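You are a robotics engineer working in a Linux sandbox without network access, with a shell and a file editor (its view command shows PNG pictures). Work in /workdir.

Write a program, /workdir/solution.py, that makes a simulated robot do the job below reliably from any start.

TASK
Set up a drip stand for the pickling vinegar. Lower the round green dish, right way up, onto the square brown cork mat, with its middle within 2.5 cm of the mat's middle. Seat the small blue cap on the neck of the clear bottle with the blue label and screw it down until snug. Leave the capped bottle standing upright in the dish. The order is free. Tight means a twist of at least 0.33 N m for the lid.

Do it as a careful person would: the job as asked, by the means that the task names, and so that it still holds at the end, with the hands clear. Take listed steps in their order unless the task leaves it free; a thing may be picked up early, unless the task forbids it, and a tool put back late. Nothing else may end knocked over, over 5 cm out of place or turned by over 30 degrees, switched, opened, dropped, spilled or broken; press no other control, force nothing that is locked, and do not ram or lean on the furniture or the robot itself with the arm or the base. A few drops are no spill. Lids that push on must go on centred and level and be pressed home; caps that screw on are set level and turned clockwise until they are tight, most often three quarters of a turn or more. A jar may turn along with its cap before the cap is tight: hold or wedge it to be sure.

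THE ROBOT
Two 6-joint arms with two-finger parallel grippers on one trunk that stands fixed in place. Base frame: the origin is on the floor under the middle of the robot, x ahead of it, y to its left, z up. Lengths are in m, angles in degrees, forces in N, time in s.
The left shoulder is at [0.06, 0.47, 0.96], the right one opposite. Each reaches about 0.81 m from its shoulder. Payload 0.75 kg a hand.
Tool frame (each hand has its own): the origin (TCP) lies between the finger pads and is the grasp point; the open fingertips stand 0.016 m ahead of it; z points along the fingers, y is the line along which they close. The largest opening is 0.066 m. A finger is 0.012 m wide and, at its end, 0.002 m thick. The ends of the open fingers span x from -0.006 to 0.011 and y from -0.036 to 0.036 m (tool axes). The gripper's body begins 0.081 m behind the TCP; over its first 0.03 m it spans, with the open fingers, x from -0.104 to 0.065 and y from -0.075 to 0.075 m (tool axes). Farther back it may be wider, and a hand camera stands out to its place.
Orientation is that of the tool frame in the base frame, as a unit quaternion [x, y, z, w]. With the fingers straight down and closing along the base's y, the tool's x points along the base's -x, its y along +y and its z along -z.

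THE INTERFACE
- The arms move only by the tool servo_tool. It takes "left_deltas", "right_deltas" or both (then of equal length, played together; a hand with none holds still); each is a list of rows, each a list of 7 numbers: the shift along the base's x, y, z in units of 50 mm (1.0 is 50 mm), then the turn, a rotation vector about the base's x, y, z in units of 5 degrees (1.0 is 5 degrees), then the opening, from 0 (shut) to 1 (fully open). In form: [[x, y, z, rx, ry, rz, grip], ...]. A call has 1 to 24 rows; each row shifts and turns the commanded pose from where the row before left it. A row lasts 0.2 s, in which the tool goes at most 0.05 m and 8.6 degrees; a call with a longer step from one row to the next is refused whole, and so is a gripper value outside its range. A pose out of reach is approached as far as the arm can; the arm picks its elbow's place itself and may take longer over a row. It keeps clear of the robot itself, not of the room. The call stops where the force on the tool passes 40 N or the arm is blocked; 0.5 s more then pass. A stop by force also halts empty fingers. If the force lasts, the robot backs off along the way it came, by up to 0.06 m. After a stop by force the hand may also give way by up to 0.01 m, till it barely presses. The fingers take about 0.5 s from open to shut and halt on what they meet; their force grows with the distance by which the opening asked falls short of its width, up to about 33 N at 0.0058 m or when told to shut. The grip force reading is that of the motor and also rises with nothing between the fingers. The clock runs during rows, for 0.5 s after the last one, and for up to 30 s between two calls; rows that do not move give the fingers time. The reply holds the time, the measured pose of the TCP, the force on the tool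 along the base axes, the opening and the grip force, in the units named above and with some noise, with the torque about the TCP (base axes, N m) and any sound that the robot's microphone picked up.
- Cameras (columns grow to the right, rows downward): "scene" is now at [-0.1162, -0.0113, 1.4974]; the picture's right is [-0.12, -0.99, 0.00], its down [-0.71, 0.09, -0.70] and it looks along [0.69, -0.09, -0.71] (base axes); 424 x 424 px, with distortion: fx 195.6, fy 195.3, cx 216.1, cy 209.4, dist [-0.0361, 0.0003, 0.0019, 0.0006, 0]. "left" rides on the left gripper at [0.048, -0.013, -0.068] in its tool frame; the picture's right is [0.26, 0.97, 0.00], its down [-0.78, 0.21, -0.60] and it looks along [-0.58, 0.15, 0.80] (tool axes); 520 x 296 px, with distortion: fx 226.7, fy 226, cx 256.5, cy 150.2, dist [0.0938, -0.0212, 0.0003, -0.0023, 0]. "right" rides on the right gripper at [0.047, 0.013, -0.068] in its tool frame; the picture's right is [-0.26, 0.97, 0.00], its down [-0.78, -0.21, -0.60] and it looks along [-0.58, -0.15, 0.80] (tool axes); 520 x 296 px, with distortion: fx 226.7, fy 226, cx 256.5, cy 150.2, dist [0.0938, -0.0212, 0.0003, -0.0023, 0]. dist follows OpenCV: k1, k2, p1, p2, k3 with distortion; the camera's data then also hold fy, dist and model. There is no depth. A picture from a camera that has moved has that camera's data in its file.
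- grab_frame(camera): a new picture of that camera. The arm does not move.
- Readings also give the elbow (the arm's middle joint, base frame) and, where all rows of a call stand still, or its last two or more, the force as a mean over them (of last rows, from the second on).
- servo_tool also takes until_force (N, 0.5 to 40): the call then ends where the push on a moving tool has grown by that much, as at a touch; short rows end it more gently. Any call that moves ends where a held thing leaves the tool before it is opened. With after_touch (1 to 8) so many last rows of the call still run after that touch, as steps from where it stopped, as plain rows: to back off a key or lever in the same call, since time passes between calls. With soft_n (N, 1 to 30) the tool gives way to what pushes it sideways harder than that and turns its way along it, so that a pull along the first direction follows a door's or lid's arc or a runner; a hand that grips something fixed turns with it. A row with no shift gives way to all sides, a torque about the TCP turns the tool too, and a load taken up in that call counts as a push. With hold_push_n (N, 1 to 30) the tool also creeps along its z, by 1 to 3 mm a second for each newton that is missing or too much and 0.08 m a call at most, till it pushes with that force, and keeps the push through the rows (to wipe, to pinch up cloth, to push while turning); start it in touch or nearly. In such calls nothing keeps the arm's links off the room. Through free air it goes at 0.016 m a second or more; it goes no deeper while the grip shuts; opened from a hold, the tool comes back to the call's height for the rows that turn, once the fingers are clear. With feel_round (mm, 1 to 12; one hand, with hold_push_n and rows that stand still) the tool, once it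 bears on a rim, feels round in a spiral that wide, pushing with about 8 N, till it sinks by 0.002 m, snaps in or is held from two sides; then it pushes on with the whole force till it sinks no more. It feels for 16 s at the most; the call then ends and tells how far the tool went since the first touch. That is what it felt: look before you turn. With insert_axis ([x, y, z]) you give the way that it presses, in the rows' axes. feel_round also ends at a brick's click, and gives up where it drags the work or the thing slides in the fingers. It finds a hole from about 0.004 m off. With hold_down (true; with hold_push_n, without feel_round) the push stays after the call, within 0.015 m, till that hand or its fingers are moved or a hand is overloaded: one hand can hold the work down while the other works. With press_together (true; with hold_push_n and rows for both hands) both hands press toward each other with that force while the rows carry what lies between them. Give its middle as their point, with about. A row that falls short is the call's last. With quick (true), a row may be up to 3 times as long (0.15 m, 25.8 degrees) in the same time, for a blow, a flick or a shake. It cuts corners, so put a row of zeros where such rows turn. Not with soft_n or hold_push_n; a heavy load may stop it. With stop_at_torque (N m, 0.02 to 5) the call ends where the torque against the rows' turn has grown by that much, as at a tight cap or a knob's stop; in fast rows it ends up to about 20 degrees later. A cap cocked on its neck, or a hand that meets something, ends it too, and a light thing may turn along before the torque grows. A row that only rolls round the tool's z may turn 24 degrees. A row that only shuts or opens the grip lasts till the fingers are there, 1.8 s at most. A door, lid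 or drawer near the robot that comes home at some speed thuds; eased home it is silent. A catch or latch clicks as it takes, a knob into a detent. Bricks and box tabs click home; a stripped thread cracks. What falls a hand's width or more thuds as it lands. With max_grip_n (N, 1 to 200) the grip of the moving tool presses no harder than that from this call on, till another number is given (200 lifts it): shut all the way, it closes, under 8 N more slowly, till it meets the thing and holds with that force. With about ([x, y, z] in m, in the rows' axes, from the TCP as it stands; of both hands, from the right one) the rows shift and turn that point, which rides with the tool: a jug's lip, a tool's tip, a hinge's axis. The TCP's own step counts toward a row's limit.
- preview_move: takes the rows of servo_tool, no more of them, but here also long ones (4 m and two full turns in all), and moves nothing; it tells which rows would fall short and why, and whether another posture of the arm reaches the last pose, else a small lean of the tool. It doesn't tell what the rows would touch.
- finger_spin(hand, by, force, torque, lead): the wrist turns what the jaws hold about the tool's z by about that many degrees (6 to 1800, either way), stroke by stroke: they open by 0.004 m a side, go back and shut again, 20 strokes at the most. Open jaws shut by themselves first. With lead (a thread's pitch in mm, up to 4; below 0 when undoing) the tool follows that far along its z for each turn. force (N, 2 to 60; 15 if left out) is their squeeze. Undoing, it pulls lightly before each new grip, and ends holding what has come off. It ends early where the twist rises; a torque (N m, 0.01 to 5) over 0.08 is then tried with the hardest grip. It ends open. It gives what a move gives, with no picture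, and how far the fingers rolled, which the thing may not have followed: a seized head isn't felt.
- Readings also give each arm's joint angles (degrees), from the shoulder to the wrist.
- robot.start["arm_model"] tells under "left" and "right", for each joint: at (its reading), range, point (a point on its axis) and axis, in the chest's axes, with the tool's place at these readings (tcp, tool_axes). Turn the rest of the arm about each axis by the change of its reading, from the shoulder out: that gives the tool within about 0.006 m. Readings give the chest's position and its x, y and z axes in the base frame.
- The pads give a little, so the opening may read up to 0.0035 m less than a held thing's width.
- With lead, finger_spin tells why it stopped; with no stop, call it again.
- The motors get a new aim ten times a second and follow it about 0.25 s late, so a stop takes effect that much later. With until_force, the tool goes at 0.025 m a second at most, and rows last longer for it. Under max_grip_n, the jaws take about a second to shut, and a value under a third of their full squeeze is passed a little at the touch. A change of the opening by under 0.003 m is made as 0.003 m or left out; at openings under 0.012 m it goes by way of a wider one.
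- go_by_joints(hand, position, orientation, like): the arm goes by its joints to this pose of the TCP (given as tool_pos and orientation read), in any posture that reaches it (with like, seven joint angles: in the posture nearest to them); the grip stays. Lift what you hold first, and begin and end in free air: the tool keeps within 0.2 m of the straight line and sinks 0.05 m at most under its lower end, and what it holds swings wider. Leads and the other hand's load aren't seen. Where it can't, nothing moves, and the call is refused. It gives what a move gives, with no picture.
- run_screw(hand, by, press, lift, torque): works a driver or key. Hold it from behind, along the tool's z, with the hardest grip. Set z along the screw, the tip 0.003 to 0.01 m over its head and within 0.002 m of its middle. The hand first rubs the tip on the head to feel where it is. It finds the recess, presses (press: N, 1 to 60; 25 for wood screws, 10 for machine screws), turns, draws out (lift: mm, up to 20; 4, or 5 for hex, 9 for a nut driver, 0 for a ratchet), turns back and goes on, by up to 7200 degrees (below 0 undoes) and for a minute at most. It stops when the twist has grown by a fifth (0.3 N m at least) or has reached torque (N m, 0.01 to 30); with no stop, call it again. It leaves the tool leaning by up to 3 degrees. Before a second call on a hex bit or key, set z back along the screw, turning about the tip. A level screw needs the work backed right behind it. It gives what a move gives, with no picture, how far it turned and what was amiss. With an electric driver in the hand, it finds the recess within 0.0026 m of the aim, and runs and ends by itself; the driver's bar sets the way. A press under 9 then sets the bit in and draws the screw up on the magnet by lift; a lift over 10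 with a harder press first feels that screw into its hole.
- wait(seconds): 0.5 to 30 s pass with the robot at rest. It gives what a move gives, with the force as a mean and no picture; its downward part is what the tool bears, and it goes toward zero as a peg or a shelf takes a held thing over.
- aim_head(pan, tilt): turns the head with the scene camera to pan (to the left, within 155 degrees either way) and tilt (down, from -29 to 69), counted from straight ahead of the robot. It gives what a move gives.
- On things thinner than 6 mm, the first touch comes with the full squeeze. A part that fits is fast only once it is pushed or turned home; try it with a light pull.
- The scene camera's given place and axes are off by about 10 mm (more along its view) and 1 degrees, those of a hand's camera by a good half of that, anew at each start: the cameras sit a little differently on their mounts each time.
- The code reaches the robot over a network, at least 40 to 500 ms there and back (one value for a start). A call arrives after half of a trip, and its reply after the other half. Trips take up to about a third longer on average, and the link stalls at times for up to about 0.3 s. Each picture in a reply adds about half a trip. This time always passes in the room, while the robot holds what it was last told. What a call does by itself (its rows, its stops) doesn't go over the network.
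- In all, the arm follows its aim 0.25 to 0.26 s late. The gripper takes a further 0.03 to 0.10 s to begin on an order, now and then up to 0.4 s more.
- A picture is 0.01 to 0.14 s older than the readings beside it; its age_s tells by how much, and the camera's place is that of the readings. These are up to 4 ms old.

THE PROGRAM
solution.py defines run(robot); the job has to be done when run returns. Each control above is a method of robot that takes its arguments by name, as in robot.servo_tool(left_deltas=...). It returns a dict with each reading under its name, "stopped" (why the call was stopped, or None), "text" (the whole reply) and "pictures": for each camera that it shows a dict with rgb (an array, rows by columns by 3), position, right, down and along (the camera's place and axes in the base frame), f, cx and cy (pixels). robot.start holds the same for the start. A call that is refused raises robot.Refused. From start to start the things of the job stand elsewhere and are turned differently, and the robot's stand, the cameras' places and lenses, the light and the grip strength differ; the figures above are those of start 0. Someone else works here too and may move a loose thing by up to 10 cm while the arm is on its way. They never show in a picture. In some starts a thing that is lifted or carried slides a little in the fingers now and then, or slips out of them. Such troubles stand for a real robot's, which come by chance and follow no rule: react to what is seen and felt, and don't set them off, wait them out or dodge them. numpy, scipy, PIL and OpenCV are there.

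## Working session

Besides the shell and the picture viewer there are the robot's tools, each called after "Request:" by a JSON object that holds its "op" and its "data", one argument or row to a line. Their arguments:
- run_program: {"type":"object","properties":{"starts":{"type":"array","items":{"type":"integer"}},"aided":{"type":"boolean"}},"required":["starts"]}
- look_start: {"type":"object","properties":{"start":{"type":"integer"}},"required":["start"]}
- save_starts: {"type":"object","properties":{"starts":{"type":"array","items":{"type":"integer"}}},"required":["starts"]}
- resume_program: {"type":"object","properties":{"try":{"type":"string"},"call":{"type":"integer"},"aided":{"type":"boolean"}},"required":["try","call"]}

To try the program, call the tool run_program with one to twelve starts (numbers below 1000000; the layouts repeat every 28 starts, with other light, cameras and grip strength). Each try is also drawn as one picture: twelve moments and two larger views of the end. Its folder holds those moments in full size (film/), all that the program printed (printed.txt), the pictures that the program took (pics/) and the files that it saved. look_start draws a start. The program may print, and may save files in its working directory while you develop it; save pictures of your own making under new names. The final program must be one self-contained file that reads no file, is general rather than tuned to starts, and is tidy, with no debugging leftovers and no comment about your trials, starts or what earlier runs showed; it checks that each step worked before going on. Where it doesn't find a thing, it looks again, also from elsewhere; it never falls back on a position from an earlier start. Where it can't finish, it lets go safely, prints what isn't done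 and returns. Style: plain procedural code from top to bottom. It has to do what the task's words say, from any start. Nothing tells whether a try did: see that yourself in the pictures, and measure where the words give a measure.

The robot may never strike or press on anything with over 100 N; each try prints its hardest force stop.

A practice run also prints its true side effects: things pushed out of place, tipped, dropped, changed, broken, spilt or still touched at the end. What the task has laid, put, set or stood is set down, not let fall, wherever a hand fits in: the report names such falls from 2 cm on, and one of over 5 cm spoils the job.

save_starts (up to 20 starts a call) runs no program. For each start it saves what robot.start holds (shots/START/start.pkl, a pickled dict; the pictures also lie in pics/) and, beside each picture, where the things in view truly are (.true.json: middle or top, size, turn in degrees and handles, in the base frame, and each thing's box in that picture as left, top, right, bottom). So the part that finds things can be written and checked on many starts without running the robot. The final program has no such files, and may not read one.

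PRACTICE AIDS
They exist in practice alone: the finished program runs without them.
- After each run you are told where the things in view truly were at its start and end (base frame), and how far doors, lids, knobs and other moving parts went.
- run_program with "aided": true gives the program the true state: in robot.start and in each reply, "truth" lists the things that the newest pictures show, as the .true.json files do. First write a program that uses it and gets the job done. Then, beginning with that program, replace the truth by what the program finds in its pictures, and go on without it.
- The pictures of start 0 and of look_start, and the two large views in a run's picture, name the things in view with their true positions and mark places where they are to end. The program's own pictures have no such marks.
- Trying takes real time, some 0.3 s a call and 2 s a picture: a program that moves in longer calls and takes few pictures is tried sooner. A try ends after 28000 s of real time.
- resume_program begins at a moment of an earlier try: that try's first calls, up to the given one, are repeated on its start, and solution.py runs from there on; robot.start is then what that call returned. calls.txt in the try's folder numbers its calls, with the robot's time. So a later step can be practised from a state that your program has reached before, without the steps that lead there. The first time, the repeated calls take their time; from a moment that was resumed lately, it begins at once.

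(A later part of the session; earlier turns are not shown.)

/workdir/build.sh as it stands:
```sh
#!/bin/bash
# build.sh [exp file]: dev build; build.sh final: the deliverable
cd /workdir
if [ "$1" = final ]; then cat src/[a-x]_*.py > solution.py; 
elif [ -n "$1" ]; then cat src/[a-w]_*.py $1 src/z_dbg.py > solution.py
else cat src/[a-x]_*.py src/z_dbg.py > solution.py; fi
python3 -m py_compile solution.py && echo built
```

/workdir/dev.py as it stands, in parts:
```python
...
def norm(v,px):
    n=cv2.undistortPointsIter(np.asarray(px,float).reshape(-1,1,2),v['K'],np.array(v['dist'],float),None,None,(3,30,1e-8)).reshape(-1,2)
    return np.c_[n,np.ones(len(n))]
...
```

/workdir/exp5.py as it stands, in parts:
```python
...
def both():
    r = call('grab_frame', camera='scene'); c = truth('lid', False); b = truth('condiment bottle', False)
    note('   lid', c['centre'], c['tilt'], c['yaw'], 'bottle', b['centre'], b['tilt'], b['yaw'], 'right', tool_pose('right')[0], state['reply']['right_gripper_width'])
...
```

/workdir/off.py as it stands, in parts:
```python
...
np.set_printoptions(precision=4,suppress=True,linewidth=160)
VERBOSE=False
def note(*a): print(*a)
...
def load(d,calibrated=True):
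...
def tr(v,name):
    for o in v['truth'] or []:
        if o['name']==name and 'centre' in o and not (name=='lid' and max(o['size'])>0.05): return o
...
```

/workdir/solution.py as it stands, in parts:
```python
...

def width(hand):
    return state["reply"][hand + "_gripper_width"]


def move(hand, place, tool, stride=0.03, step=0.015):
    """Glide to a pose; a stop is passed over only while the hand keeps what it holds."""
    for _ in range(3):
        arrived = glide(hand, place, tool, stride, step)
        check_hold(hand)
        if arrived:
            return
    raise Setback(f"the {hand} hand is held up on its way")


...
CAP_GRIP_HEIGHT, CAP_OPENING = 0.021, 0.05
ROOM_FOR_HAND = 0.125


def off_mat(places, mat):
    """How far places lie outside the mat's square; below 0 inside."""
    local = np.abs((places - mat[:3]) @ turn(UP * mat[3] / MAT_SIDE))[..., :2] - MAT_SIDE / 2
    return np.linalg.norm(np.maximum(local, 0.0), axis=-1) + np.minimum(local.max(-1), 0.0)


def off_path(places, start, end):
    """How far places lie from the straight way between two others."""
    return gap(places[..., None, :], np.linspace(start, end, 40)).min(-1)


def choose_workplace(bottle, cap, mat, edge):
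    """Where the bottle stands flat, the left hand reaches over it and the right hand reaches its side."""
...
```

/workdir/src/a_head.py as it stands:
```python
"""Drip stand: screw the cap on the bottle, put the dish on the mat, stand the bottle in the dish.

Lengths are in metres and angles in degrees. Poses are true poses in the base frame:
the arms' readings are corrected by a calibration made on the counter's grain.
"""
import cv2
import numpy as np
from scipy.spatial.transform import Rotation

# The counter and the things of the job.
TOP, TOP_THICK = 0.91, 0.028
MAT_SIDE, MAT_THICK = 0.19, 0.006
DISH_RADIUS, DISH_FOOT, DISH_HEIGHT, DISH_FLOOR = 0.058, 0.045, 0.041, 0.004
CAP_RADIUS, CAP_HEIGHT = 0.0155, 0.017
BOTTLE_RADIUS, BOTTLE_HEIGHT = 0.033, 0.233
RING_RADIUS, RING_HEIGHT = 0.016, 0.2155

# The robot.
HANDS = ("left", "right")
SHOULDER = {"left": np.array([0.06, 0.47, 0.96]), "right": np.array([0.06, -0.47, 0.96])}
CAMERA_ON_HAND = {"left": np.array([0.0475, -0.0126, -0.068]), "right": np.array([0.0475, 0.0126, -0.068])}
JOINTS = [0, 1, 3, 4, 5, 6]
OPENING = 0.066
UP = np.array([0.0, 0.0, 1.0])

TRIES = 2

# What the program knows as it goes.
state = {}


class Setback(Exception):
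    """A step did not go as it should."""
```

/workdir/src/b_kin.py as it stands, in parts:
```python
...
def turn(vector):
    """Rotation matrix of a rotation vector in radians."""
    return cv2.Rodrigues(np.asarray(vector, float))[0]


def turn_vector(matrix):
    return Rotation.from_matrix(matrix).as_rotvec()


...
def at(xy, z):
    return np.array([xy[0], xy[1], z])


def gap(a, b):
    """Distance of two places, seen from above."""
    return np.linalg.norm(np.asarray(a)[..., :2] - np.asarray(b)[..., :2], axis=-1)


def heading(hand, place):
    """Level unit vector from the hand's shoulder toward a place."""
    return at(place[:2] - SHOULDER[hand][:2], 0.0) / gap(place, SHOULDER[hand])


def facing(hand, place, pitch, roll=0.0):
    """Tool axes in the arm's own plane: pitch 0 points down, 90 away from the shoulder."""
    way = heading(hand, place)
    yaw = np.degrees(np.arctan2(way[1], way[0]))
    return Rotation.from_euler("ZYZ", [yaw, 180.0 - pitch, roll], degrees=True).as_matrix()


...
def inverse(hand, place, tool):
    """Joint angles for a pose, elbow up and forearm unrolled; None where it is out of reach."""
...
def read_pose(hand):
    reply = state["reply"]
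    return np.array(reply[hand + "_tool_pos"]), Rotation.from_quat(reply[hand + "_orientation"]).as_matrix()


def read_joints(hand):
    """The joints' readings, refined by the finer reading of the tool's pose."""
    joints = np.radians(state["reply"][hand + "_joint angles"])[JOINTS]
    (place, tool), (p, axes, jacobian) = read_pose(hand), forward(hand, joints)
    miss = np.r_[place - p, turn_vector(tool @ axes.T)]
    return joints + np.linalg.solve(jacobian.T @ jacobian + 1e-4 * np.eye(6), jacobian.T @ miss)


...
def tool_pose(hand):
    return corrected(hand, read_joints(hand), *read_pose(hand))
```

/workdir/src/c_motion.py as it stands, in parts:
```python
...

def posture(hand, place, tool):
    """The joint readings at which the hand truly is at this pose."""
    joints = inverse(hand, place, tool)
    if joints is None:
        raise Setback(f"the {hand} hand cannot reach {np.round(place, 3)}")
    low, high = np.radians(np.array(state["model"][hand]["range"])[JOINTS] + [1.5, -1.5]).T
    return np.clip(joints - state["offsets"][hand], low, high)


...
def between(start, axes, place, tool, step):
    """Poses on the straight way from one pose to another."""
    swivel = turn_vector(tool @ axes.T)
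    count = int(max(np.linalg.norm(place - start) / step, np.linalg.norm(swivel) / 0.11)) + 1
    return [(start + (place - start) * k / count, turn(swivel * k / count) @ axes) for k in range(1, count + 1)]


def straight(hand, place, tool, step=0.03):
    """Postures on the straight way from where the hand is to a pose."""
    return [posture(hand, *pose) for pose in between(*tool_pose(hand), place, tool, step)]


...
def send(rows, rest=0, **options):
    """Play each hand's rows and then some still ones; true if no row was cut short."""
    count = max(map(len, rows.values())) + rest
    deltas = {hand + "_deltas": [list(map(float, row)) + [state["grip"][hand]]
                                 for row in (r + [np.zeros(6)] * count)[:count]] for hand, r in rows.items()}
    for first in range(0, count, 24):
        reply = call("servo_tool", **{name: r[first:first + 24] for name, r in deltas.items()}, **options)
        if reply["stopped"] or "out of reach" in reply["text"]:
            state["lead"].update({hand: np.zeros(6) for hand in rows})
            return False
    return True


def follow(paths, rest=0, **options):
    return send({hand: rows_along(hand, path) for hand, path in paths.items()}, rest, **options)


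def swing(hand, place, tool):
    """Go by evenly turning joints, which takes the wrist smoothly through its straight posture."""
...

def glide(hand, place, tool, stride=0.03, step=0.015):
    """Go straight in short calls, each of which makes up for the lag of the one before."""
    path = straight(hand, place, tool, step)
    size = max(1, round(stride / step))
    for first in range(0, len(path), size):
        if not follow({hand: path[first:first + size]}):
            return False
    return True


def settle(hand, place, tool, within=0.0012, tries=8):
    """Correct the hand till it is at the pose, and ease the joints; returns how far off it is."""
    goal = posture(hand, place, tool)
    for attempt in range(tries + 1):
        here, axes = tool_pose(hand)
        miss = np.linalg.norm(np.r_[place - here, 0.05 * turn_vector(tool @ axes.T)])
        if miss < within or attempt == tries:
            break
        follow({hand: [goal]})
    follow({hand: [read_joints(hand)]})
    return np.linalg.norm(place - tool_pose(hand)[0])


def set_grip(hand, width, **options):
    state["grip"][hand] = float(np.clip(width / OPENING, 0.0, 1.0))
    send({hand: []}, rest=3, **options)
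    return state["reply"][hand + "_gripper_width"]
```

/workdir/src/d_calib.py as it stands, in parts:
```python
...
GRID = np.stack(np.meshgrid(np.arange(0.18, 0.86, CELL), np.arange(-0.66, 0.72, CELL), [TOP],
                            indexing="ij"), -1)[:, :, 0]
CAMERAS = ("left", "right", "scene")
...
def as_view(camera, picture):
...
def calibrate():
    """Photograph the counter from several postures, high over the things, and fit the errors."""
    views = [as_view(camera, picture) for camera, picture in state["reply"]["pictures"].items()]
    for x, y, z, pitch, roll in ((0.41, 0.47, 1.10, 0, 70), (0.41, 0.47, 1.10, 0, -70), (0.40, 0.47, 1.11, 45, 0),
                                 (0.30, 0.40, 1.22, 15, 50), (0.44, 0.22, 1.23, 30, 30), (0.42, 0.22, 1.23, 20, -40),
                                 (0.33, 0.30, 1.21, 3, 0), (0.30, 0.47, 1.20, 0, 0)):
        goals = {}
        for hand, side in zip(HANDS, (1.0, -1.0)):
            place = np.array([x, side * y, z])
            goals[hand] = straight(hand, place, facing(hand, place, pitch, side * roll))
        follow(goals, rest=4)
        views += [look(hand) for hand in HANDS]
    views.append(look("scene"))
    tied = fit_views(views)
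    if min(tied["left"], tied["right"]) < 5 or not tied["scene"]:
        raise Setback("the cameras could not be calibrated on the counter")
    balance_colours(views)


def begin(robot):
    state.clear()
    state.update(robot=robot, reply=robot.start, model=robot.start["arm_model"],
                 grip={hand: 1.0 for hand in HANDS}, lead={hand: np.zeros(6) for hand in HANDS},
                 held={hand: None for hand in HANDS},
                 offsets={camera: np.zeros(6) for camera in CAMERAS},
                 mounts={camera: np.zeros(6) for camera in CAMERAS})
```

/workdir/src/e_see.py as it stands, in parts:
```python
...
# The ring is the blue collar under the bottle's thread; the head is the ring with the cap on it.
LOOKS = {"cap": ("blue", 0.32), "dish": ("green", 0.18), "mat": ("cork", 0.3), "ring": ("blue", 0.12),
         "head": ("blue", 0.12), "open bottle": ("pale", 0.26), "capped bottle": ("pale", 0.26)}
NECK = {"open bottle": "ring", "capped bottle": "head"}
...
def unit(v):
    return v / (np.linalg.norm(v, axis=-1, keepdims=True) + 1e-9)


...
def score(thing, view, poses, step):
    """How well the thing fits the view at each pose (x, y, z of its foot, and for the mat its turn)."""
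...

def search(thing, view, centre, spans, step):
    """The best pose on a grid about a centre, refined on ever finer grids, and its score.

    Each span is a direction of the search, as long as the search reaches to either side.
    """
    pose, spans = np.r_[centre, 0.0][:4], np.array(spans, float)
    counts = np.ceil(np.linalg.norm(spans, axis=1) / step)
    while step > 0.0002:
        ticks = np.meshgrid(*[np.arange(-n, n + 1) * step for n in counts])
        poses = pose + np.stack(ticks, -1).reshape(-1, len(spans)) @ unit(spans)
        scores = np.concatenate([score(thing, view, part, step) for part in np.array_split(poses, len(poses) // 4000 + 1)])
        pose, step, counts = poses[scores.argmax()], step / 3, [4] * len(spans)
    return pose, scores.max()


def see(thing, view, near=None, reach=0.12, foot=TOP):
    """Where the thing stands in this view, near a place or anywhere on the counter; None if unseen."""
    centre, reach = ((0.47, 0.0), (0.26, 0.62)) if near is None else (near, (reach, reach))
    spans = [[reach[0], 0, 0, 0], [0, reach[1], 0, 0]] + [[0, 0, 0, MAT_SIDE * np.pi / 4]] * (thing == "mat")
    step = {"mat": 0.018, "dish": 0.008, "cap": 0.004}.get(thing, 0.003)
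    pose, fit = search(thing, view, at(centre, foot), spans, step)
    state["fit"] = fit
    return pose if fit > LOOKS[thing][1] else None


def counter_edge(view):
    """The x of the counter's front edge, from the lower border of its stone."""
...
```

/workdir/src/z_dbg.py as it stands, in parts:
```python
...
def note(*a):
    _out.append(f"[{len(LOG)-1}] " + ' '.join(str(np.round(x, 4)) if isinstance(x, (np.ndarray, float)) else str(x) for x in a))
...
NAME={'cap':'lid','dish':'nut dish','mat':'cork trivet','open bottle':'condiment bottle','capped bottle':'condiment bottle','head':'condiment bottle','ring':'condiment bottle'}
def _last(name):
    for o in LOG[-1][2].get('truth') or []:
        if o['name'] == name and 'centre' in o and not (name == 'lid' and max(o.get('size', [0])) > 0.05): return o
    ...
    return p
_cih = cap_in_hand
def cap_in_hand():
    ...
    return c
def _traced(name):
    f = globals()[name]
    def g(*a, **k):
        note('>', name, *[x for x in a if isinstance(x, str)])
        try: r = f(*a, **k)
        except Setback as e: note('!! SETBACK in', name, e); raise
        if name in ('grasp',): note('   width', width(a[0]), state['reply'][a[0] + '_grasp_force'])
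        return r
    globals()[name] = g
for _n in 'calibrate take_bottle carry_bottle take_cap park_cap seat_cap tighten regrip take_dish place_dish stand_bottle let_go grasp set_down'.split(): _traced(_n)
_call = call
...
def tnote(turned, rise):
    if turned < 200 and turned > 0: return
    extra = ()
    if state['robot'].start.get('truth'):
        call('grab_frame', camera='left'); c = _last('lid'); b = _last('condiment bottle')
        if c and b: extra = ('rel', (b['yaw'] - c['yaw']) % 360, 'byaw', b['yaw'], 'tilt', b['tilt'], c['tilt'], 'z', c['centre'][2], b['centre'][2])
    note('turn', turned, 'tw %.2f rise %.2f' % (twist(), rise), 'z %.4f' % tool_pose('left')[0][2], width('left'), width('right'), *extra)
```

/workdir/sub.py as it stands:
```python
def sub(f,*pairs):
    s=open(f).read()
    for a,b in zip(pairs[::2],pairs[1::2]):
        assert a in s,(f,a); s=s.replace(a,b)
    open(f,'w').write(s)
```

```bash
cd /workdir && cp -r src src_old && python3 - <<'E'
from sub import sub
sub('src/a_head.py',"TRIES = 2","TRIES = 4")
sub('src/b_kin.py','''def heading(hand, place):''','''def off_mat(places, mat):
    """How far places lie outside the mat's square; below 0 inside."""
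    local = np.abs((places[..., :3] - mat[:3]) @ turn(UP * mat[3] / MAT_SIDE))[..., :2] - MAT_SIDE / 2
    return np.linalg.norm(np.maximum(local, 0.0), axis=-1) + np.minimum(local.max(-1), 0.0)


def off_path(places, start, end):
    """How far places lie from the straight way between two others."""
    return gap(places[..., None, :], np.linspace(start[:2], end[:2], 40)).min(-1)


def heading(hand, place):''')
sub('src/c_motion.py','''def posture(hand''','''def width(hand):
    return state["reply"][hand + "_gripper_width"]


def check_holds():
    for hand, held in state["held"].items():
        if held and width(hand) < held["least"]:
            state["held"][hand] = None
            raise Setback(f"the {held['name']} slipped out of the {hand} hand")


def posture(hand''',
'''        if reply["stopped"] or "out of reach" in reply["text"]:
            state["lead"].update({hand: np.zeros(6) for hand in rows})
            return False
''','''        cut_short = reply["stopped"] or "out of reach" in reply["text"]
        if cut_short or "hold_push_n" in options:
            state["lead"].update({hand: np.zeros(6) for hand in rows})
        check_holds()
        if cut_short:
            return False
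''',
'''def glide(hand, place, tool, stride=0.03, step=0.015):
    """Go straight in short calls, each of which makes up for the lag of the one before."""
    path = straight(hand, place, tool, step)
    size = max(1, round(stride / step))
    for first in range(0, len(path), size):
        if not follow({hand: path[first:first + size]}):
            return False
    return True
''','''def move(hand, place, tool, stride=0.03, step=0.015):
    """Go straight in short calls, each of which makes up for the lag of the one before."""
    size = max(1, round(stride / step))
    for _ in range(3):
        path = straight(hand, place, tool, step)
        if all(follow({hand: path[first:first + size]}) for first in range(0, len(path), size)):
            return
    raise Setback(f"the {hand} hand is held up on its way")
''',
'''    """Correct the hand till it is at the pose, and ease the joints; returns how far off it is."""
    goal = posture(hand, place, tool)
    for attempt in range(tries + 1):
        here, axes = tool_pose(hand)
        miss = np.linalg.norm(np.r_[place - here, 0.05 * turn_vector(tool @ axes.T)])
        if miss < within or attempt == tries:
            break
        follow({hand: [goal]})
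    follow({hand: [read_joints(hand)]})
    return np.linalg.norm(place - tool_pose(hand)[0])
''','''    """Correct the hand till it is at the pose, and ease the joints."""
    goal = posture(hand, place, tool)
    for _ in range(tries):
        here, axes = tool_pose(hand)
        if np.linalg.norm(np.r_[place - here, 0.05 * turn_vector(tool @ axes.T)]) < within:
            break
        follow({hand: [goal]})
    follow({hand: [read_joints(hand)]})
''',
'''def set_grip(hand, width, **options):
    state["grip"][hand] = float(np.clip(width / OPENING, 0.0, 1.0))
    send({hand: []}, rest=3, **options)
    return state["reply"][hand + "_gripper_width"]
''','''def set_grip(hand, opening):
    state["grip"][hand] = float(np.clip(opening / OPENING, 0.0, 1.0))
    send({hand: []}, rest=3)
''')
sub('src/d_calib.py','''    views = [as_view(camera, picture) for camera, picture in state["reply"]["pictures"].items()]
''','''    state.update(offsets={camera: np.zeros(6) for camera in CAMERAS}, mounts={camera: np.zeros(6) for camera in CAMERAS})
    views = [as_view(camera, picture) for camera, picture in state["reply"]["pictures"].items()]
''','''                 held={hand: None for hand in HANDS},
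''','''                 held={hand: None for hand in HANDS}, seen={},
''')
sub('src/e_see.py','''"cap": ("blue", 0.32)''','''"cap": ("blue", 0.36)''','("pale", 0.26)','("pale", 0.33)',
'''def search(thing, view, centre, spans, step):
    """The best pose on a grid about a centre, refined on ever finer grids, and its score.

    Each span is a direction of the search, as long as the search reaches to either side.
    """
    pose, spans = np.r_[centre, 0.0][:4], np.array(spans, float)
''','''def footing(thing, places):
    """The height at which a thing stands at these places: on the counter, the mat or the dish's floor."""
    heights, seen = np.full(len(places), TOP), state["seen"]
    if thing != "mat" and "mat" in seen:
        heights += MAT_THICK * (off_mat(places, seen["mat"]) < 0.0)
    if thing not in ("mat", "dish") and "dish" in seen:
        heights += DISH_FLOOR * (gap(places, seen["dish"]) < DISH_FOOT)
    return heights


def search(thing, view, centre, spans, step, pull=0.0):
    """The best pose on a grid about a centre, refined on ever finer grids, and its score.

    Each span is a direction of the search, as long as the search reaches to either side; where all are level,
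    the thing is taken to stand. The pull favours poses near the centre.
    """
    pose, spans = np.r_[centre, 0.0][:4], np.array(spans, float)
''','''        scores = np.concatenate([score(thing, view, part, step) for part in np.array_split(poses, len(poses) // 4000 + 1)])
        pose, step, counts = poses[scores.argmax()], step / 3, [4] * len(spans)
    return pose, scores.max()


def see(thing, view, near=None, reach=0.12, foot=TOP):
    """Where the thing stands in this view, near a place or anywhere on the counter; None if unseen."""
    centre, reach = ((0.47, 0.0), (0.26, 0.62)) if near is None else (near, (reach, reach))
''','''        if not spans[:, 2].any():
            poses[:, 2] = footing(thing, poses)
        parts = np.array_split(poses, len(poses) // 4000 + 1)
        scores = np.concatenate([score(thing, view, part, step) for part in parts])
        best = np.argmax(scores - pull * gap(poses, centre))
        pose, step, counts = poses[best], step / 3, [4] * len(spans)
    return pose, scores[best]


def see(thing, view, near=None, reach=0.12):
    """Where the thing stands in this view, near a place or anywhere on the counter; None if unseen."""
    centre, reach, pull = ((0.47, 0.0), (0.26, 0.62), 0.0) if near is None else (near, (reach, reach), 0.5)
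''','''    pose, fit = search(thing, view, at(centre, foot), spans, step)
    state["fit"] = fit
    return pose if fit > LOOKS[thing][1] else None
''','''    pose, fit = search(thing, view, at(centre, TOP), spans, step, pull)
    if fit < LOOKS[thing][1]:
        return None
    state["seen"][thing] = pose if thing == "mat" else pose[:3]
    return state["seen"][thing]
''')
E
cat > src/f_hands.py <<'E'
# ---------------------------------------------------------------- going about with care

HIGH = 1.20
# Points on the outside of a hand, in its tool frame: the gripper's body and the open fingers.
HAND_BODY = np.array([[x, y, z] for x in np.linspace(-0.104, 0.065, 9) for y in np.linspace(-0.075, 0.075, 7)
                      for z in (-0.081, -0.11, -0.14, -0.17, -0.2)])
FINGERS = np.array([[x, side * y, z] for side in (-1, 1) for x, y, z in (
    (0.0, 0.03, 0.016), (0.015, 0.04, -0.02), (-0.015, 0.04, -0.02), (0.025, 0.06, -0.055), (-0.025, 0.06, -0.055))])
# Poses from which a hand's camera overlooks the counter: x, y to the hand's own side, roll.
LOOKOUTS = ((0.30, 0.47, 45.0), (0.30, 0.25, 0.0), (0.41, 0.40, 90.0), (0.22, 0.17, -20.0))


def grasp(hand, name, least, most):
    """Shut the fingers on a thing whose width lies between two limits."""
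    set_grip(hand, 0.0)
    if not least <= width(hand) <= most:
        raise Setback(f"the {hand} hand did not get the {name}")
    state["held"][hand] = {"name": name, "least": least, "stand": tool_pose(hand)}


def release(hand, opening=OPENING):
    state["held"][hand] = None
    set_grip(hand, opening)


def set_down(hand, place, tool, opening=OPENING):
    """Lower what the hand holds gently till it stands, and open the fingers."""
    state["held"][hand]["stand"] = (place, tool)
    move(hand, place, tool, 0.01, 0.005)
    settle(hand, place, tool, 0.002, 2)
    release(hand, opening)


def aloft(hand, place, tool, height=HIGH):
    """The pose over a place, by default higher than all things, with the hand leaning out as its reach asks."""
    place, across = at(place, height), np.cross(heading(hand, place), UP)
    for lean in np.radians(np.arange(0.0, 90.0, 5.0)):
        axes = turn(across * lean) @ tool
        if np.linalg.norm(place - 0.2 * axes[:, 2] - SHOULDER[hand]) < 0.58:
            joints = inverse(hand, place, axes)
            if joints is not None and joints[4] < np.radians(118.0):
                return place, axes
    raise Setback(f"the {hand} hand cannot get over {np.round(place[:2], 3)}")


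def staging(hand, place):
    """The pose, high and short of a place, by way of which a hand turns from pointing down to level."""
    reach = np.clip(gap(place, SHOULDER[hand]) - 0.1, 0.28, 0.48)
    return at(SHOULDER[hand] + heading(hand, place) * reach, 1.26), facing(hand, place, 45.0)


def withdraw(hand):
    """Take the empty hand up and out of the way."""
    place, tool = tool_pose(hand)
    if tool[2, 2] > -0.3:
        if place[2] < HIGH - 0.02:
            move(hand, place - heading(hand, place) * 0.04 + UP * 0.09, tool, 0.05)
        swing(hand, *staging(hand, place))
    elif place[2] < HIGH - 0.02:
        if place[2] < TOP + 0.07:
            move(hand, *aloft(hand, place, tool, TOP + 0.09), 0.05)
        move(hand, *aloft(hand, place, tool), 0.12, 0.03)
    home = at(SHOULDER[hand] + [0.24, 0.0, 0.0], HIGH + 0.02)
    swing(hand, home, facing(hand, home, 0.0))
    if state["grip"][hand] < 1.0:
        set_grip(hand, OPENING)


def put_back(hand):
    """Set down what the hand holds where it last stood."""
    (place, tool), (here, axes) = state["held"][hand]["stand"], tool_pose(hand)
    if here[2] > place[2] + 0.1:
        move(hand, *aloft(hand, here, axes))
        swing(hand, *aloft(hand, place, tool))
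        move(hand, place + UP * 0.02, tool, 0.09, 0.03)
    elif gap(here, place) > 0.01:
        move(hand, at(place, here[2]), tool)
    else:
        place, tool = at(here, min(here[2], place[2])), axes
    set_down(hand, place, tool, width(hand) + 0.025)


def let_go():
    """Put down what the hands hold and clear them away."""
    for hand in HANDS:
        for _ in range(3):
            try:
                if state["held"][hand]:
                    put_back(hand)
                else:
                    release(hand, width(hand) + (0.05 if tool_pose(hand)[1][2, 2] > -0.3 else 0.02))
                withdraw(hand)
                break
            except (Setback, state["robot"].Refused) as trouble:
                print(f"While letting go: {trouble}.")


def clearance(hand, poses, bottle):
    """The least room from the hand and forearm at these poses to the bottle and the counter; -1 if out of reach."""
    room = 1.0
    for place, tool in poses:
        if inverse(hand, place, tool) is None:
            return -1.0
        body = place + HAND_BODY @ tool.T
        forearm = place - 0.2 * tool[:, 2] - np.outer(np.linspace(0.0, 0.2, 8), heading(hand, place))
        points = np.vstack([body, place + FINGERS @ tool.T] + [forearm + s for s in np.r_[np.eye(3), -np.eye(3)] * 0.035])
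        height = points[:, 2] - bottle[2]
        beside = gap(points, bottle) - np.interp(height, [0.135, 0.193], [BOTTLE_RADIUS, RING_RADIUS])
        room = min(room, np.maximum(beside, height - BOTTLE_HEIGHT).min(), body[:, 2].min() - TOP - 0.01)
    return room


def find(thing):
    """Look for a thing all over the counter: with the head's camera, then with the free hands' from elsewhere."""
    pose = see(thing, look("scene"))
    for x, y, roll in LOOKOUTS:
        for hand, side in zip(HANDS, (1.0, -1.0)):
            if pose is None and not state["held"][hand]:
                place = np.array([x, side * y, HIGH + 0.01])
                swing(hand, place, facing(hand, place, 0.0, side * roll))
                send({hand: []}, rest=2)
                pose = see(thing, look(hand))
                withdraw(hand)
    if pose is None:
        raise Setback(f"the {thing} is nowhere to be seen")
    return pose


E
cat > src/g_bottle.py <<'E'
# ---------------------------------------------------------------- the bottle

# Grips on the bottle: height over its foot, the hand's pitch, the bottle's axis in the tool frame, widths.
NECK_GRIP = (0.200, 100.0, np.array([0.003, 0.0, 0.005]), (0.018, 0.029))
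SHOULDER_GRIP = (0.163, 105.0, np.array([0.003, 0.0, 0.0]), (0.034, 0.058))
ROOM_FOR_HAND = 0.125


def bottle_pose(hand, foot, grip):
    """The hand's pose for a grip on a bottle that stands here."""
    height, pitch, offset, _ = grip
    tool = facing(hand, foot, pitch)
    return foot + UP * height - tool @ offset, tool


def take_bottle(hand, kind, foot, grip):
    """Come up to the bottle from the side, aiming anew on the way, and grip it; returns where it stands."""
    place, tool = bottle_pose(hand, foot, grip)
    for pose in (staging(hand, foot), (at(place - heading(hand, foot) * 0.06, HIGH), tool)):
        swing(hand, *pose)
        seen = see(kind, look("scene"), foot)
        if seen is not None and gap(seen, foot) > 0.02:
            raise Setback("the bottle has been moved")
    for _ in range(3):
        move(hand, place - heading(hand, foot) * 0.06, tool, 0.06)
        settle(hand, place - heading(hand, foot) * 0.06, tool, 0.004, 2)
        seen = see(NECK[kind], look(hand), foot)
        if seen is None or gap(seen, foot) > 0.03:
            raise Setback("the bottle is not where it was")
        shift, foot = gap(seen, foot), seen
        place, tool = bottle_pose(hand, foot, grip)
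        if shift < 0.012:
            break
    move(hand, place, tool)
    settle(hand, place, tool)
    seen = see(NECK[kind], look(hand), foot, 0.015)
    if seen is None or gap(seen, foot) > 0.008:
        raise Setback("the bottle is not between the fingers")
    grasp(hand, "bottle", *grip[3])
    return seen


def carry_bottle(foot, lift):
    """Carry the bottle in the left hand so high over the counter, and stand it at a place."""
    start, axes = tool_pose("left")
    move("left", start + UP * lift, axes)
    settle("left", start + UP * lift, axes, 0.004, 3)
    place, tool = bottle_pose("left", foot, NECK_GRIP)
    over = at(place, start[2] + lift)
    move("left", over, tool)
    settle("left", over, tool, 0.003, 3)
    look("scene")  # DEV
    set_down("left", place - UP * 0.001, tool)
    withdraw("left")


def choose_workplace(bottle, cap=None):
    """Where the bottle stands flat, the left hand reaches over it and the right hand reaches its side."""
    spots = np.vstack([at(bottle, TOP), GRID[::2, ::2].reshape(-1, 3)])
    left, right = gap(spots, SHOULDER["left"]), gap(spots, SHOULDER["right"])
    inland, beside_mat = spots[:, 0] - state["edge"], off_mat(spots, state["seen"]["mat"])
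    usable = ((inland > BOTTLE_RADIUS) & (left < 0.422) & (left > 0.33) & (right < 0.79)
              & (beside_mat > BOTTLE_RADIUS + 0.005) & (gap(spots, state["seen"]["dish"]) > 0.11))
    if not usable.any():
        raise Setback("there is no free place that both hands reach")
    cost = (2.0 * np.maximum(left - 0.38, 0.0) + np.maximum(right - 0.74, 0.0) + 3.0 * np.maximum(right - 0.77, 0.0)
            + np.maximum(0.05 - inland, 0.0) + 4.0 * np.maximum(0.04 - inland, 0.0) + np.maximum(0.05 - beside_mat, 0.0)
            + 0.1 * gap(spots, bottle) + 0.03 * (gap(spots, bottle) > 0.0))
    if cap is not None:
        cost += 0.04 * (gap(spots, cap) < ROOM_FOR_HAND)
    return spots[usable][cost[usable].argmin()]


def bring_bottle(kind, bottle, workplace):
    """Have the bottle stand at the workplace; returns where it is seen there."""
    if gap(bottle, workplace) > 0.0:
        take_bottle("left", kind, bottle, NECK_GRIP)
        past_dish = off_path(state["seen"]["dish"], bottle, workplace) < DISH_RADIUS + BOTTLE_RADIUS + 0.015
        carry_bottle(workplace, OVER_DISH if past_dish else 0.018)
        bottle = find(kind)
    if gap(bottle, workplace) > 0.025:
        raise Setback("the bottle does not stand where it was put")
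    return bottle


E
python3 - <<'E'
from sub import sub
sub('/workdir/src/g_bottle.py','ROOM_FOR_HAND = 0.125','ROOM_FOR_HAND = 0.125\nOVER_DISH = MAT_THICK + DISH_HEIGHT + 0.022')
E
cat > src/h_cap.py <<'E'
# ---------------------------------------------------------------- the cap

CAP_GRIP_HEIGHT, CAP_OPENING, CAP_WIDTHS = 0.021, 0.05, (0.026, 0.036)
# The left hand's roll at which it has most of a clockwise turn before it.
WOUND_UP = -165.0


def choose_parking(cap, bottle, workplace):
    """A place for the cap near the left shoulder, away from the bottle's way to the workplace."""
    spots = GRID[::5, ::5].reshape(-1, 3)
    reach = gap(spots, SHOULDER["left"])
    usable = ((spots[:, 0] > state["edge"] + 0.06) & (reach > 0.26) & (reach < 0.42) & (spots[:, 1] < 0.5)
              & (off_path(spots, bottle, workplace) > ROOM_FOR_HAND + 0.02)
              & (off_mat(spots, state["seen"]["mat"]) > 0.03))
    if not usable.any():
        raise Setback("there is no free place for the cap")
    return spots[usable][gap(spots[usable], cap).argmin()]


def cap_approach(cap, bottle, leans):
    """The room beside the bottle and the tool axes of the best way down to the cap; the fingers close level."""
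    place, choices = cap + UP * CAP_GRIP_HEIGHT, []
    for lean in leans:
        for angle in range(-150, 151, 15):
            tool = facing("left", cap, 0.0, angle) @ turn([0.0, np.radians(lean), 0.0])
            way = [(place, tool)] + between(place + UP * 0.04, tool, *aloft("left", place, tool), 0.05)
            room = clearance("left", way, bottle)
            choices.append((min(room, 0.025) - 2e-4 * abs(lean) - 2e-5 * abs(angle), room, tool))
    return max(choices, key=lambda choice: choice[0])[1:]


def take_cap(cap, bottle, leans):
    """Pick the cap from above with the left hand, which may lean by one of these angles; returns where it lay."""
    for _ in range(3):
        room, tool = cap_approach(cap, bottle, leans)
        if room < 0.003:
            raise Setback("the hand has no room at the cap")
        swing("left", *aloft("left", cap, tool))
        move("left", cap + UP * (CAP_GRIP_HEIGHT + 0.04), tool, 0.09, 0.03)
        settle("left", cap + UP * (CAP_GRIP_HEIGHT + 0.04), tool, 0.002)
        seen = see("cap", look("left"), cap)
        if seen is None:
            raise Setback("the cap is not where it was")
        shift, cap = gap(seen, cap), seen
        if shift < 0.012:
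            break
        move("left", *aloft("left", *tool_pose("left")), 0.12, 0.03)
    else:
        raise Setback("the cap does not stay in its place")
    set_grip("left", CAP_OPENING)
    place = cap + UP * (CAP_GRIP_HEIGHT - 0.007) - tool[:, 2] * 0.007
    settle("left", place + UP * 0.025, tool, 0.002)
    move("left", place, tool, 0.016, 0.008)
    settle("left", place, tool)
    seen = see("cap", look("left"), cap, 0.02)
    if seen is None or gap(seen, cap) > 0.005:
        raise Setback("the cap is not between the fingers")
    grasp("left", "cap", *CAP_WIDTHS)
    return seen


def park_cap(cap, bottle, parking):
    cap = take_cap(cap, bottle, (0, 15, -15, 30, -30, 42, -42))
    start, tool = tool_pose("left")
    move("left", start + UP * 0.015, tool)
    place = start + parking - cap
    move("left", at(place, start[2] + 0.015), tool)
    settle("left", place + UP * 0.01, tool, 0.003, 3)
    set_down("left", place, tool, CAP_OPENING)
    withdraw("left")


def neck_from_cap(bottle, depth):
    """How far the neck lies from the held cap, whose rim is so deep under the TCP; one picture shows both."""
    view, (place, tool) = look("left"), tool_pose("left")
    guess = place + tool[:, 2] * depth
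    sight = unit(guess - view["place"])
    side = unit(np.cross(sight, UP))
    pose, fit = search("cap", view, guess, np.c_[[side, np.cross(sight, side), sight], np.zeros(3)] * 0.01, 0.002)
    neck = see("ring", view, bottle, 0.015)
    if fit < 0.25 or neck is None:
        raise Setback("the cap is not to be seen over the neck")
    ray = pose[:3] + UP * CAP_HEIGHT / 2 - view["place"]
    cap = view["place"] + ray * (guess[2] + CAP_HEIGHT / 2 - view["place"][2]) / ray[2]
    return at(neck - cap, 0.0)


def seat_cap(bottle, depth):
    """Line the held cap up with the neck by eye and push it lightly on; if it stays on the rim, feel round."""
    tool = facing("left", bottle, 0.0, WOUND_UP)
    swing("left", *aloft("left", bottle - heading("left", bottle) * 0.04, tool))
    place = bottle + UP * (BOTTLE_HEIGHT + depth) - tool[:, 0] * 0.007
    move("left", place + UP * 0.016, tool)
    for feeling in ({}, {}, {"feel_round": 3}, {"feel_round": 5}):
        for over in (0.015, 0.005, 0.004, 0.004, 0.004):
            settle("left", place + UP * over, tool, 0.001, 3)
            miss = neck_from_cap(bottle, depth)
            place = at(tool_pose("left")[0] + miss, place[2])
            if over < 0.01 and np.linalg.norm(miss) < 0.001:
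                break
        move("left", place - UP * 0.002, tool, 0.002, 0.002)
        look("left")  # DEV
        send({"left": []}, rest=7, hold_push_n=4, **feeling)
        look("left")  # DEV
        height = tool_pose("left")[0][2]
        if height < place[2] - 0.007:
            return
        place[2], depth = height, height - bottle[2] - BOTTLE_HEIGHT
        move("left", place + UP * 0.008, tool)
    raise Setback("the cap does not go on the neck")


def twist():
    """The clockwise twist that the left hand reads."""
    return -np.dot(state["reply"]["left_moment"], read_pose("left")[1][:, 2])


def roll(place, by):
    """Turn the left wrist clockwise while the hand is kept upright at a place."""
    goal, now = posture("left", place, facing("left", place, 0.0)), read_joints("left")
    goal[5] = now[5] - np.radians(by)
    follow({"left": np.linspace(now, goal, int(abs(by) / 5.0) + 2)[1:]}, rest=2)


def stand_over(place):
    """Have the left hand upright at a place, whatever its roll."""
    wrist = np.degrees(read_joints("left")[5] + state["offsets"]["left"][5])
    settle("left", place, facing("left", place, 0.0, -wrist))


def regrip(place, back=0.0):
    """Let the cap sit level on the neck, turn the open hand back by some degrees and take the cap anew."""
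    release("left", CAP_OPENING)
    stand_over(place)
    if back:
        roll(place, -back)
        stand_over(place)
    grasp("left", "cap", *CAP_WIDTHS)


def put_cap_on():
    """Seat the cap with the left hand while the right hand holds the bottle on the counter."""
    state["edge"] = counter_edge(look("scene"))
    find("mat")
    find("dish")
    bottle, cap = find("open bottle"), find("cap")
    workplace = choose_workplace(bottle, cap)
    if (gap(cap, workplace) < ROOM_FOR_HAND or off_path(cap, bottle, workplace) < 0.06
            or cap_approach(cap, workplace, (0,))[0] < 0.012):
        parking = choose_parking(cap, bottle, workplace)
        park_cap(cap, bottle, parking)
        cap = parking
    bottle = bring_bottle("open bottle", bottle, workplace)
    cap = take_cap(cap, bottle, (0,))
    place, tool = tool_pose("left")
    move("left", place + UP * 0.04, tool)
    move("left", *aloft("left", place, tool), 0.12, 0.03)
    seat_cap(take_bottle("right", "open bottle", bottle, SHOULDER_GRIP), place[2] - cap[2])
    state["held"]["left"]["stand"] = tool_pose("left")


def retake_capped_bottle():
    """Take hold of the bottle with the right hand and bring the open left hand down round its cap."""
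    bottle = find("capped bottle")
    bottle = bring_bottle("capped bottle", bottle, choose_workplace(bottle))
    bottle = take_bottle("right", "capped bottle", bottle, SHOULDER_GRIP)
    tool = facing("left", bottle, 0.0, WOUND_UP)
    swing("left", *aloft("left", bottle - heading("left", bottle) * 0.04, tool))
    for over in (0.035, 0.03):
        settle("left", bottle + UP * (BOTTLE_HEIGHT + over), tool, 0.002)
        bottle = see("head", look("left"), bottle, 0.02)
        if bottle is None:
            raise Setback("the cap is not to be seen on the bottle")
    move("left", bottle + UP * (BOTTLE_HEIGHT + CAP_GRIP_HEIGHT - 0.012), tool, 0.01, 0.005)


def tighten_cap():
    """Turn the seated cap clockwise, in ever finer steps, till the twist has risen well over its running value."""
    fresh = state["held"]["right"] is not None
    if not fresh:
        retake_capped_bottle()
    place = tool_pose("left")[0]
    regrip(place)
    turned, stiff, twists, running = 0.0, 0.0, [0.0], 0.1
    while turned < 800.0:
        if np.degrees(read_joints("left")[5]) < -160.0:
            regrip(place, 220.0)
        by = 30.0 if fresh and turned < 200.0 else 6.0 if np.mean(twists[-2:]) < running + 0.13 else 2.0
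        roll(at(place, tool_pose("left")[0][2]), by)
        turned += by
        twists.append(twist())
        if by == 30.0:
            running = np.clip(np.median(twists[1:]), 0.03, 0.12)
        rise = np.mean(twists[-3:]) - running
        stiff = stiff + by if rise > 0.33 else 0.0
        tnote(turned, rise)  # DEV
        if rise > 0.47 or stiff > 20.0:
            for hand in HANDS:
                release(hand)
                withdraw(hand)
            return
    raise Setback("the cap does not get tight")


E
cat > src/i_dish.py <<'E'
# ---------------------------------------------------------------- the dish

WALL_PITCH, DISH_OPENING = 8.0, 0.032


def dish_pose(foot):
    """The right hand's pose astride the near wall of a dish that stands here."""
    place = foot - heading("right", foot) * (DISH_RADIUS - 0.003) + UP * (DISH_HEIGHT - 0.009)
    for pitch in np.arange(WALL_PITCH, 40.0, 2.0):
        tool = facing("right", foot, pitch, -90.0)
        if np.linalg.norm(place + UP * 0.02 - 0.2 * tool[:, 2] - SHOULDER["right"]) < 0.59:
            break
    return place, tool


def take_dish(dish):
    """Come down over the dish, aiming anew on the way, and pinch its wall with the right hand."""
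    for _ in range(3):
        place, tool = dish_pose(dish)
        swing("right", *aloft("right", place, tool))
        move("right", place - tool[:, 2] * 0.07, tool, 0.09, 0.03)
        settle("right", place - tool[:, 2] * 0.07, tool, 0.004, 2)
        seen = see("dish", look("right"), dish)
        if seen is None:
            raise Setback("the dish is not where it was")
        shift, dish = gap(seen, dish), seen
        if shift < 0.015:
            break
    else:
        raise Setback("the dish does not stay in its place")
    place, tool = dish_pose(dish)
    set_grip("right", DISH_OPENING)
    settle("right", place - tool[:, 2] * 0.04, tool, 0.003)
    move("right", place, tool, 0.02, 0.01)
    settle("right", place, tool, 0.002)
    grasp("right", "dish", 0.001, 0.012)


def carry_dish(mat):
    """Carry the held dish low to the middle of the mat and lower it there."""
    start, axes = tool_pose("right")
    move("right", start + UP * 0.025, axes)
    settle("right", start + UP * 0.025, axes, 0.004, 3)
    place, tool = dish_pose(at(mat, TOP + MAT_THICK))
    move("right", at(place, start[2] + 0.025), tool)
    settle("right", at(place, start[2] + 0.025), tool, 0.003, 3)
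    set_down("right", place - UP * 0.001, tool, DISH_OPENING)
    move("right", place - tool[:, 2] * 0.045 - heading("right", place) * 0.005, tool)
    withdraw("right")


def place_dish():
    """Have the dish on the middle of the mat; returns where it is seen there."""
    for _ in range(4):
        mat, dish = find("mat"), find("dish")
        if gap(dish, mat) < 0.016:
            return dish
        bottle = find("capped bottle")
        if off_path(bottle, dish, mat) < DISH_RADIUS + BOTTLE_RADIUS + 0.015:
            bring_bottle("capped bottle", bottle, choose_workplace(bottle))
        take_dish(dish)
        carry_dish(find("mat"))
    raise Setback("the dish does not come to the middle of the mat")


def stand_bottle():
    """Have the capped bottle stand on the dish's floor, with the dish still on the middle of the mat."""
    for _ in range(4):
        dish, bottle = place_dish(), find("capped bottle")
        if gap(bottle, dish) < 0.02:
            return
        take_bottle("left", "capped bottle", bottle, NECK_GRIP)
        if gap(find("dish"), dish) > 0.01:
            raise Setback("the dish has been moved")
        carry_bottle(dish + UP * DISH_FLOOR, OVER_DISH)
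    raise Setback("the bottle does not come to stand in the dish")


E
cat > src/x_main.py <<'E'
# ---------------------------------------------------------------- the job

def run(robot):
    begin(robot)
    steps = [(calibrate, "the cameras are not calibrated"),
             (put_cap_on, "the cap is not on the bottle"),
             (tighten_cap, "the cap is not screwed tight"),
             (place_dish, "the dish is not on the middle of the mat"),
             (stand_bottle, "the bottle does not stand in the dish on the mat")]
    for done, (step, _) in enumerate(steps):
        for _ in range(TRIES):
            try:
                step()
                break
            except (Setback, robot.Refused) as trouble:
                print(f"Setback: {trouble}.")
                let_go()
        else:
            print("Not done: " + "; ".join(undone for _, undone in steps[done:]) + ".")
            return
    print("Done: the capped bottle stands in the dish on the mat.")
E
python3 - <<'E'
s=open('/workdir/src/z_dbg.py').read()
a=s.index('_cih = cap_in_hand'); b=s.index('def _traced')
s=s[:a]+'''_search = search
def search(*a, **k):
    r = _search(*a, **k); state['fit'] = r[1]; return r
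_nfc = neck_from_cap
def neck_from_cap(bottle, depth):
    m = _nfc(bottle, depth); c = _last('lid'); b = _last('condiment bottle')
    note('miss', np.round(m[:2] * 1000, 1), 'depth %.1f z %.4f' % (depth * 1000, tool_pose('left')[0][2]), *(('true', np.round((np.array(b['centre']) - c['centre'])[:2] * 1000), c['centre'][2], c['tilt']) if c and b else ()))
    return m
_look = look
def look(camera):
    v = _look(camera); c = _last('lid'); b = _last('condiment bottle')
    if camera == 'left' and c and b and state['held']['right'] and c['centre'][2] < 1.153: note('   cap', np.round((np.array(b['centre']) - c['centre'])[:2] * 1000), c['centre'][2], c['tilt'], b['tilt'], 'z %.4f' % tool_pose('left')[0][2])
    return v
_cw = choose_workplace
def choose_workplace(*a):
    w = _cw(*a); note('PLAN edge', state['edge'], 'W', w, gap(w, SHOULDER['left']), gap(w, SHOULDER['right'])); return w
'''+s[b:]
s=s.replace("seat_cap tighten regrip take_dish place_dish stand_bottle let_go","seat_cap tighten_cap regrip take_dish carry_dish stand_bottle let_go put_cap_on retake_capped_bottle")
open('/workdir/src/z_dbg.py','w').write(s)
s=open('/workdir/build.sh').read()
open('/workdir/build.sh','w').write(s.replace("cat src/[a-x]_*.py > solution.py","cat src/[a-x]_*.py | grep -v '# DEV' > solution.py"))
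s=open('/workdir/off.py').read()
open('/workdir/off.py','w').write(s.replace("VERBOSE=False","_search=search\ndef search(*a,**k):\n    r=_search(*a,**k); state['fit']=r[1]; return r"))
E
./build.sh && cat > t53.py <<'E'
from off import *
import warnings; warnings.simplefilter('ignore')
for d in sorted(glob.glob('runs/01[7-9]*')):
    L,V=load(d); v=[v for v in V if v['camera']=='scene'][-1]; out=d[5:]; t0=time.time()
    for th in ('mat','dish','capped bottle'):
        p=see(th,v); o=tr(v,NAME[th]); out+=f" | {th} {None if p is None or o is None else np.round((p[:3]-at(o['centre'],o['foot_top_z'][0]))*1000).astype(int)} {state['fit']:.2f}"
    print(out,round(time.time()-t0,1))
E
python3 t53.py
```

```text
built
017_start12 | mat [1 5 0] 0.47 | dish [-5  6  0] 0.54 | capped bottle [3 2 0] 0.41 1.4
018_start0 | mat [-1 -2  0] 0.57 | dish [-5 -2  0] 0.62 | capped bottle [1 0 0] 0.63 1.2
018_start4 | mat [ 1 -1  0] 0.50 | dish [-2 -1  0] 0.58 | capped bottle [ 8 -3  0] 0.55 1.2
019_start14 | mat [-8  1  0] 0.64 | dish [-5  1  0] 0.48 | capped bottle None 0.30 1.2
019_start17 | mat [-1  1  0] 0.75 | dish [0 0 0] 0.52 | capped bottle [0 1 0] 0.43 1.5
019_start21 | mat [3 4 0] 0.52 | dish [-2  4  0] 0.54 | capped bottle [3 0 0] 0.64 1.3
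019_start7 | mat [2 2 0] 0.45 | dish [-3  1  0] 0.56 | capped bottle [1 3 0] 0.45 1.3
019_start8 | mat [2 4 0] 0.63 | dish [-1  3  0] 0.59 | capped bottle [6 1 0] 0.68 1.3
019_start9 | mat [-1  1  0] 0.54 | dish [-6  1  0] 0.51 | capped bottle [-1  1  0] 0.59 1.3
```

```bash
cd /workdir && python3 - <<'E'
from sub import sub
sub('src/i_dish.py','def place_dish():','def place_dish(within=0.012):','if gap(dish, mat) < 0.016:','if gap(dish, mat) < within:',
'dish, bottle = place_dish(), find','dish, bottle = place_dish(0.019), find','if gap(bottle, dish) < 0.02:','if gap(bottle, dish) < 0.035:')
E
./build.sh
```

```text
built
```

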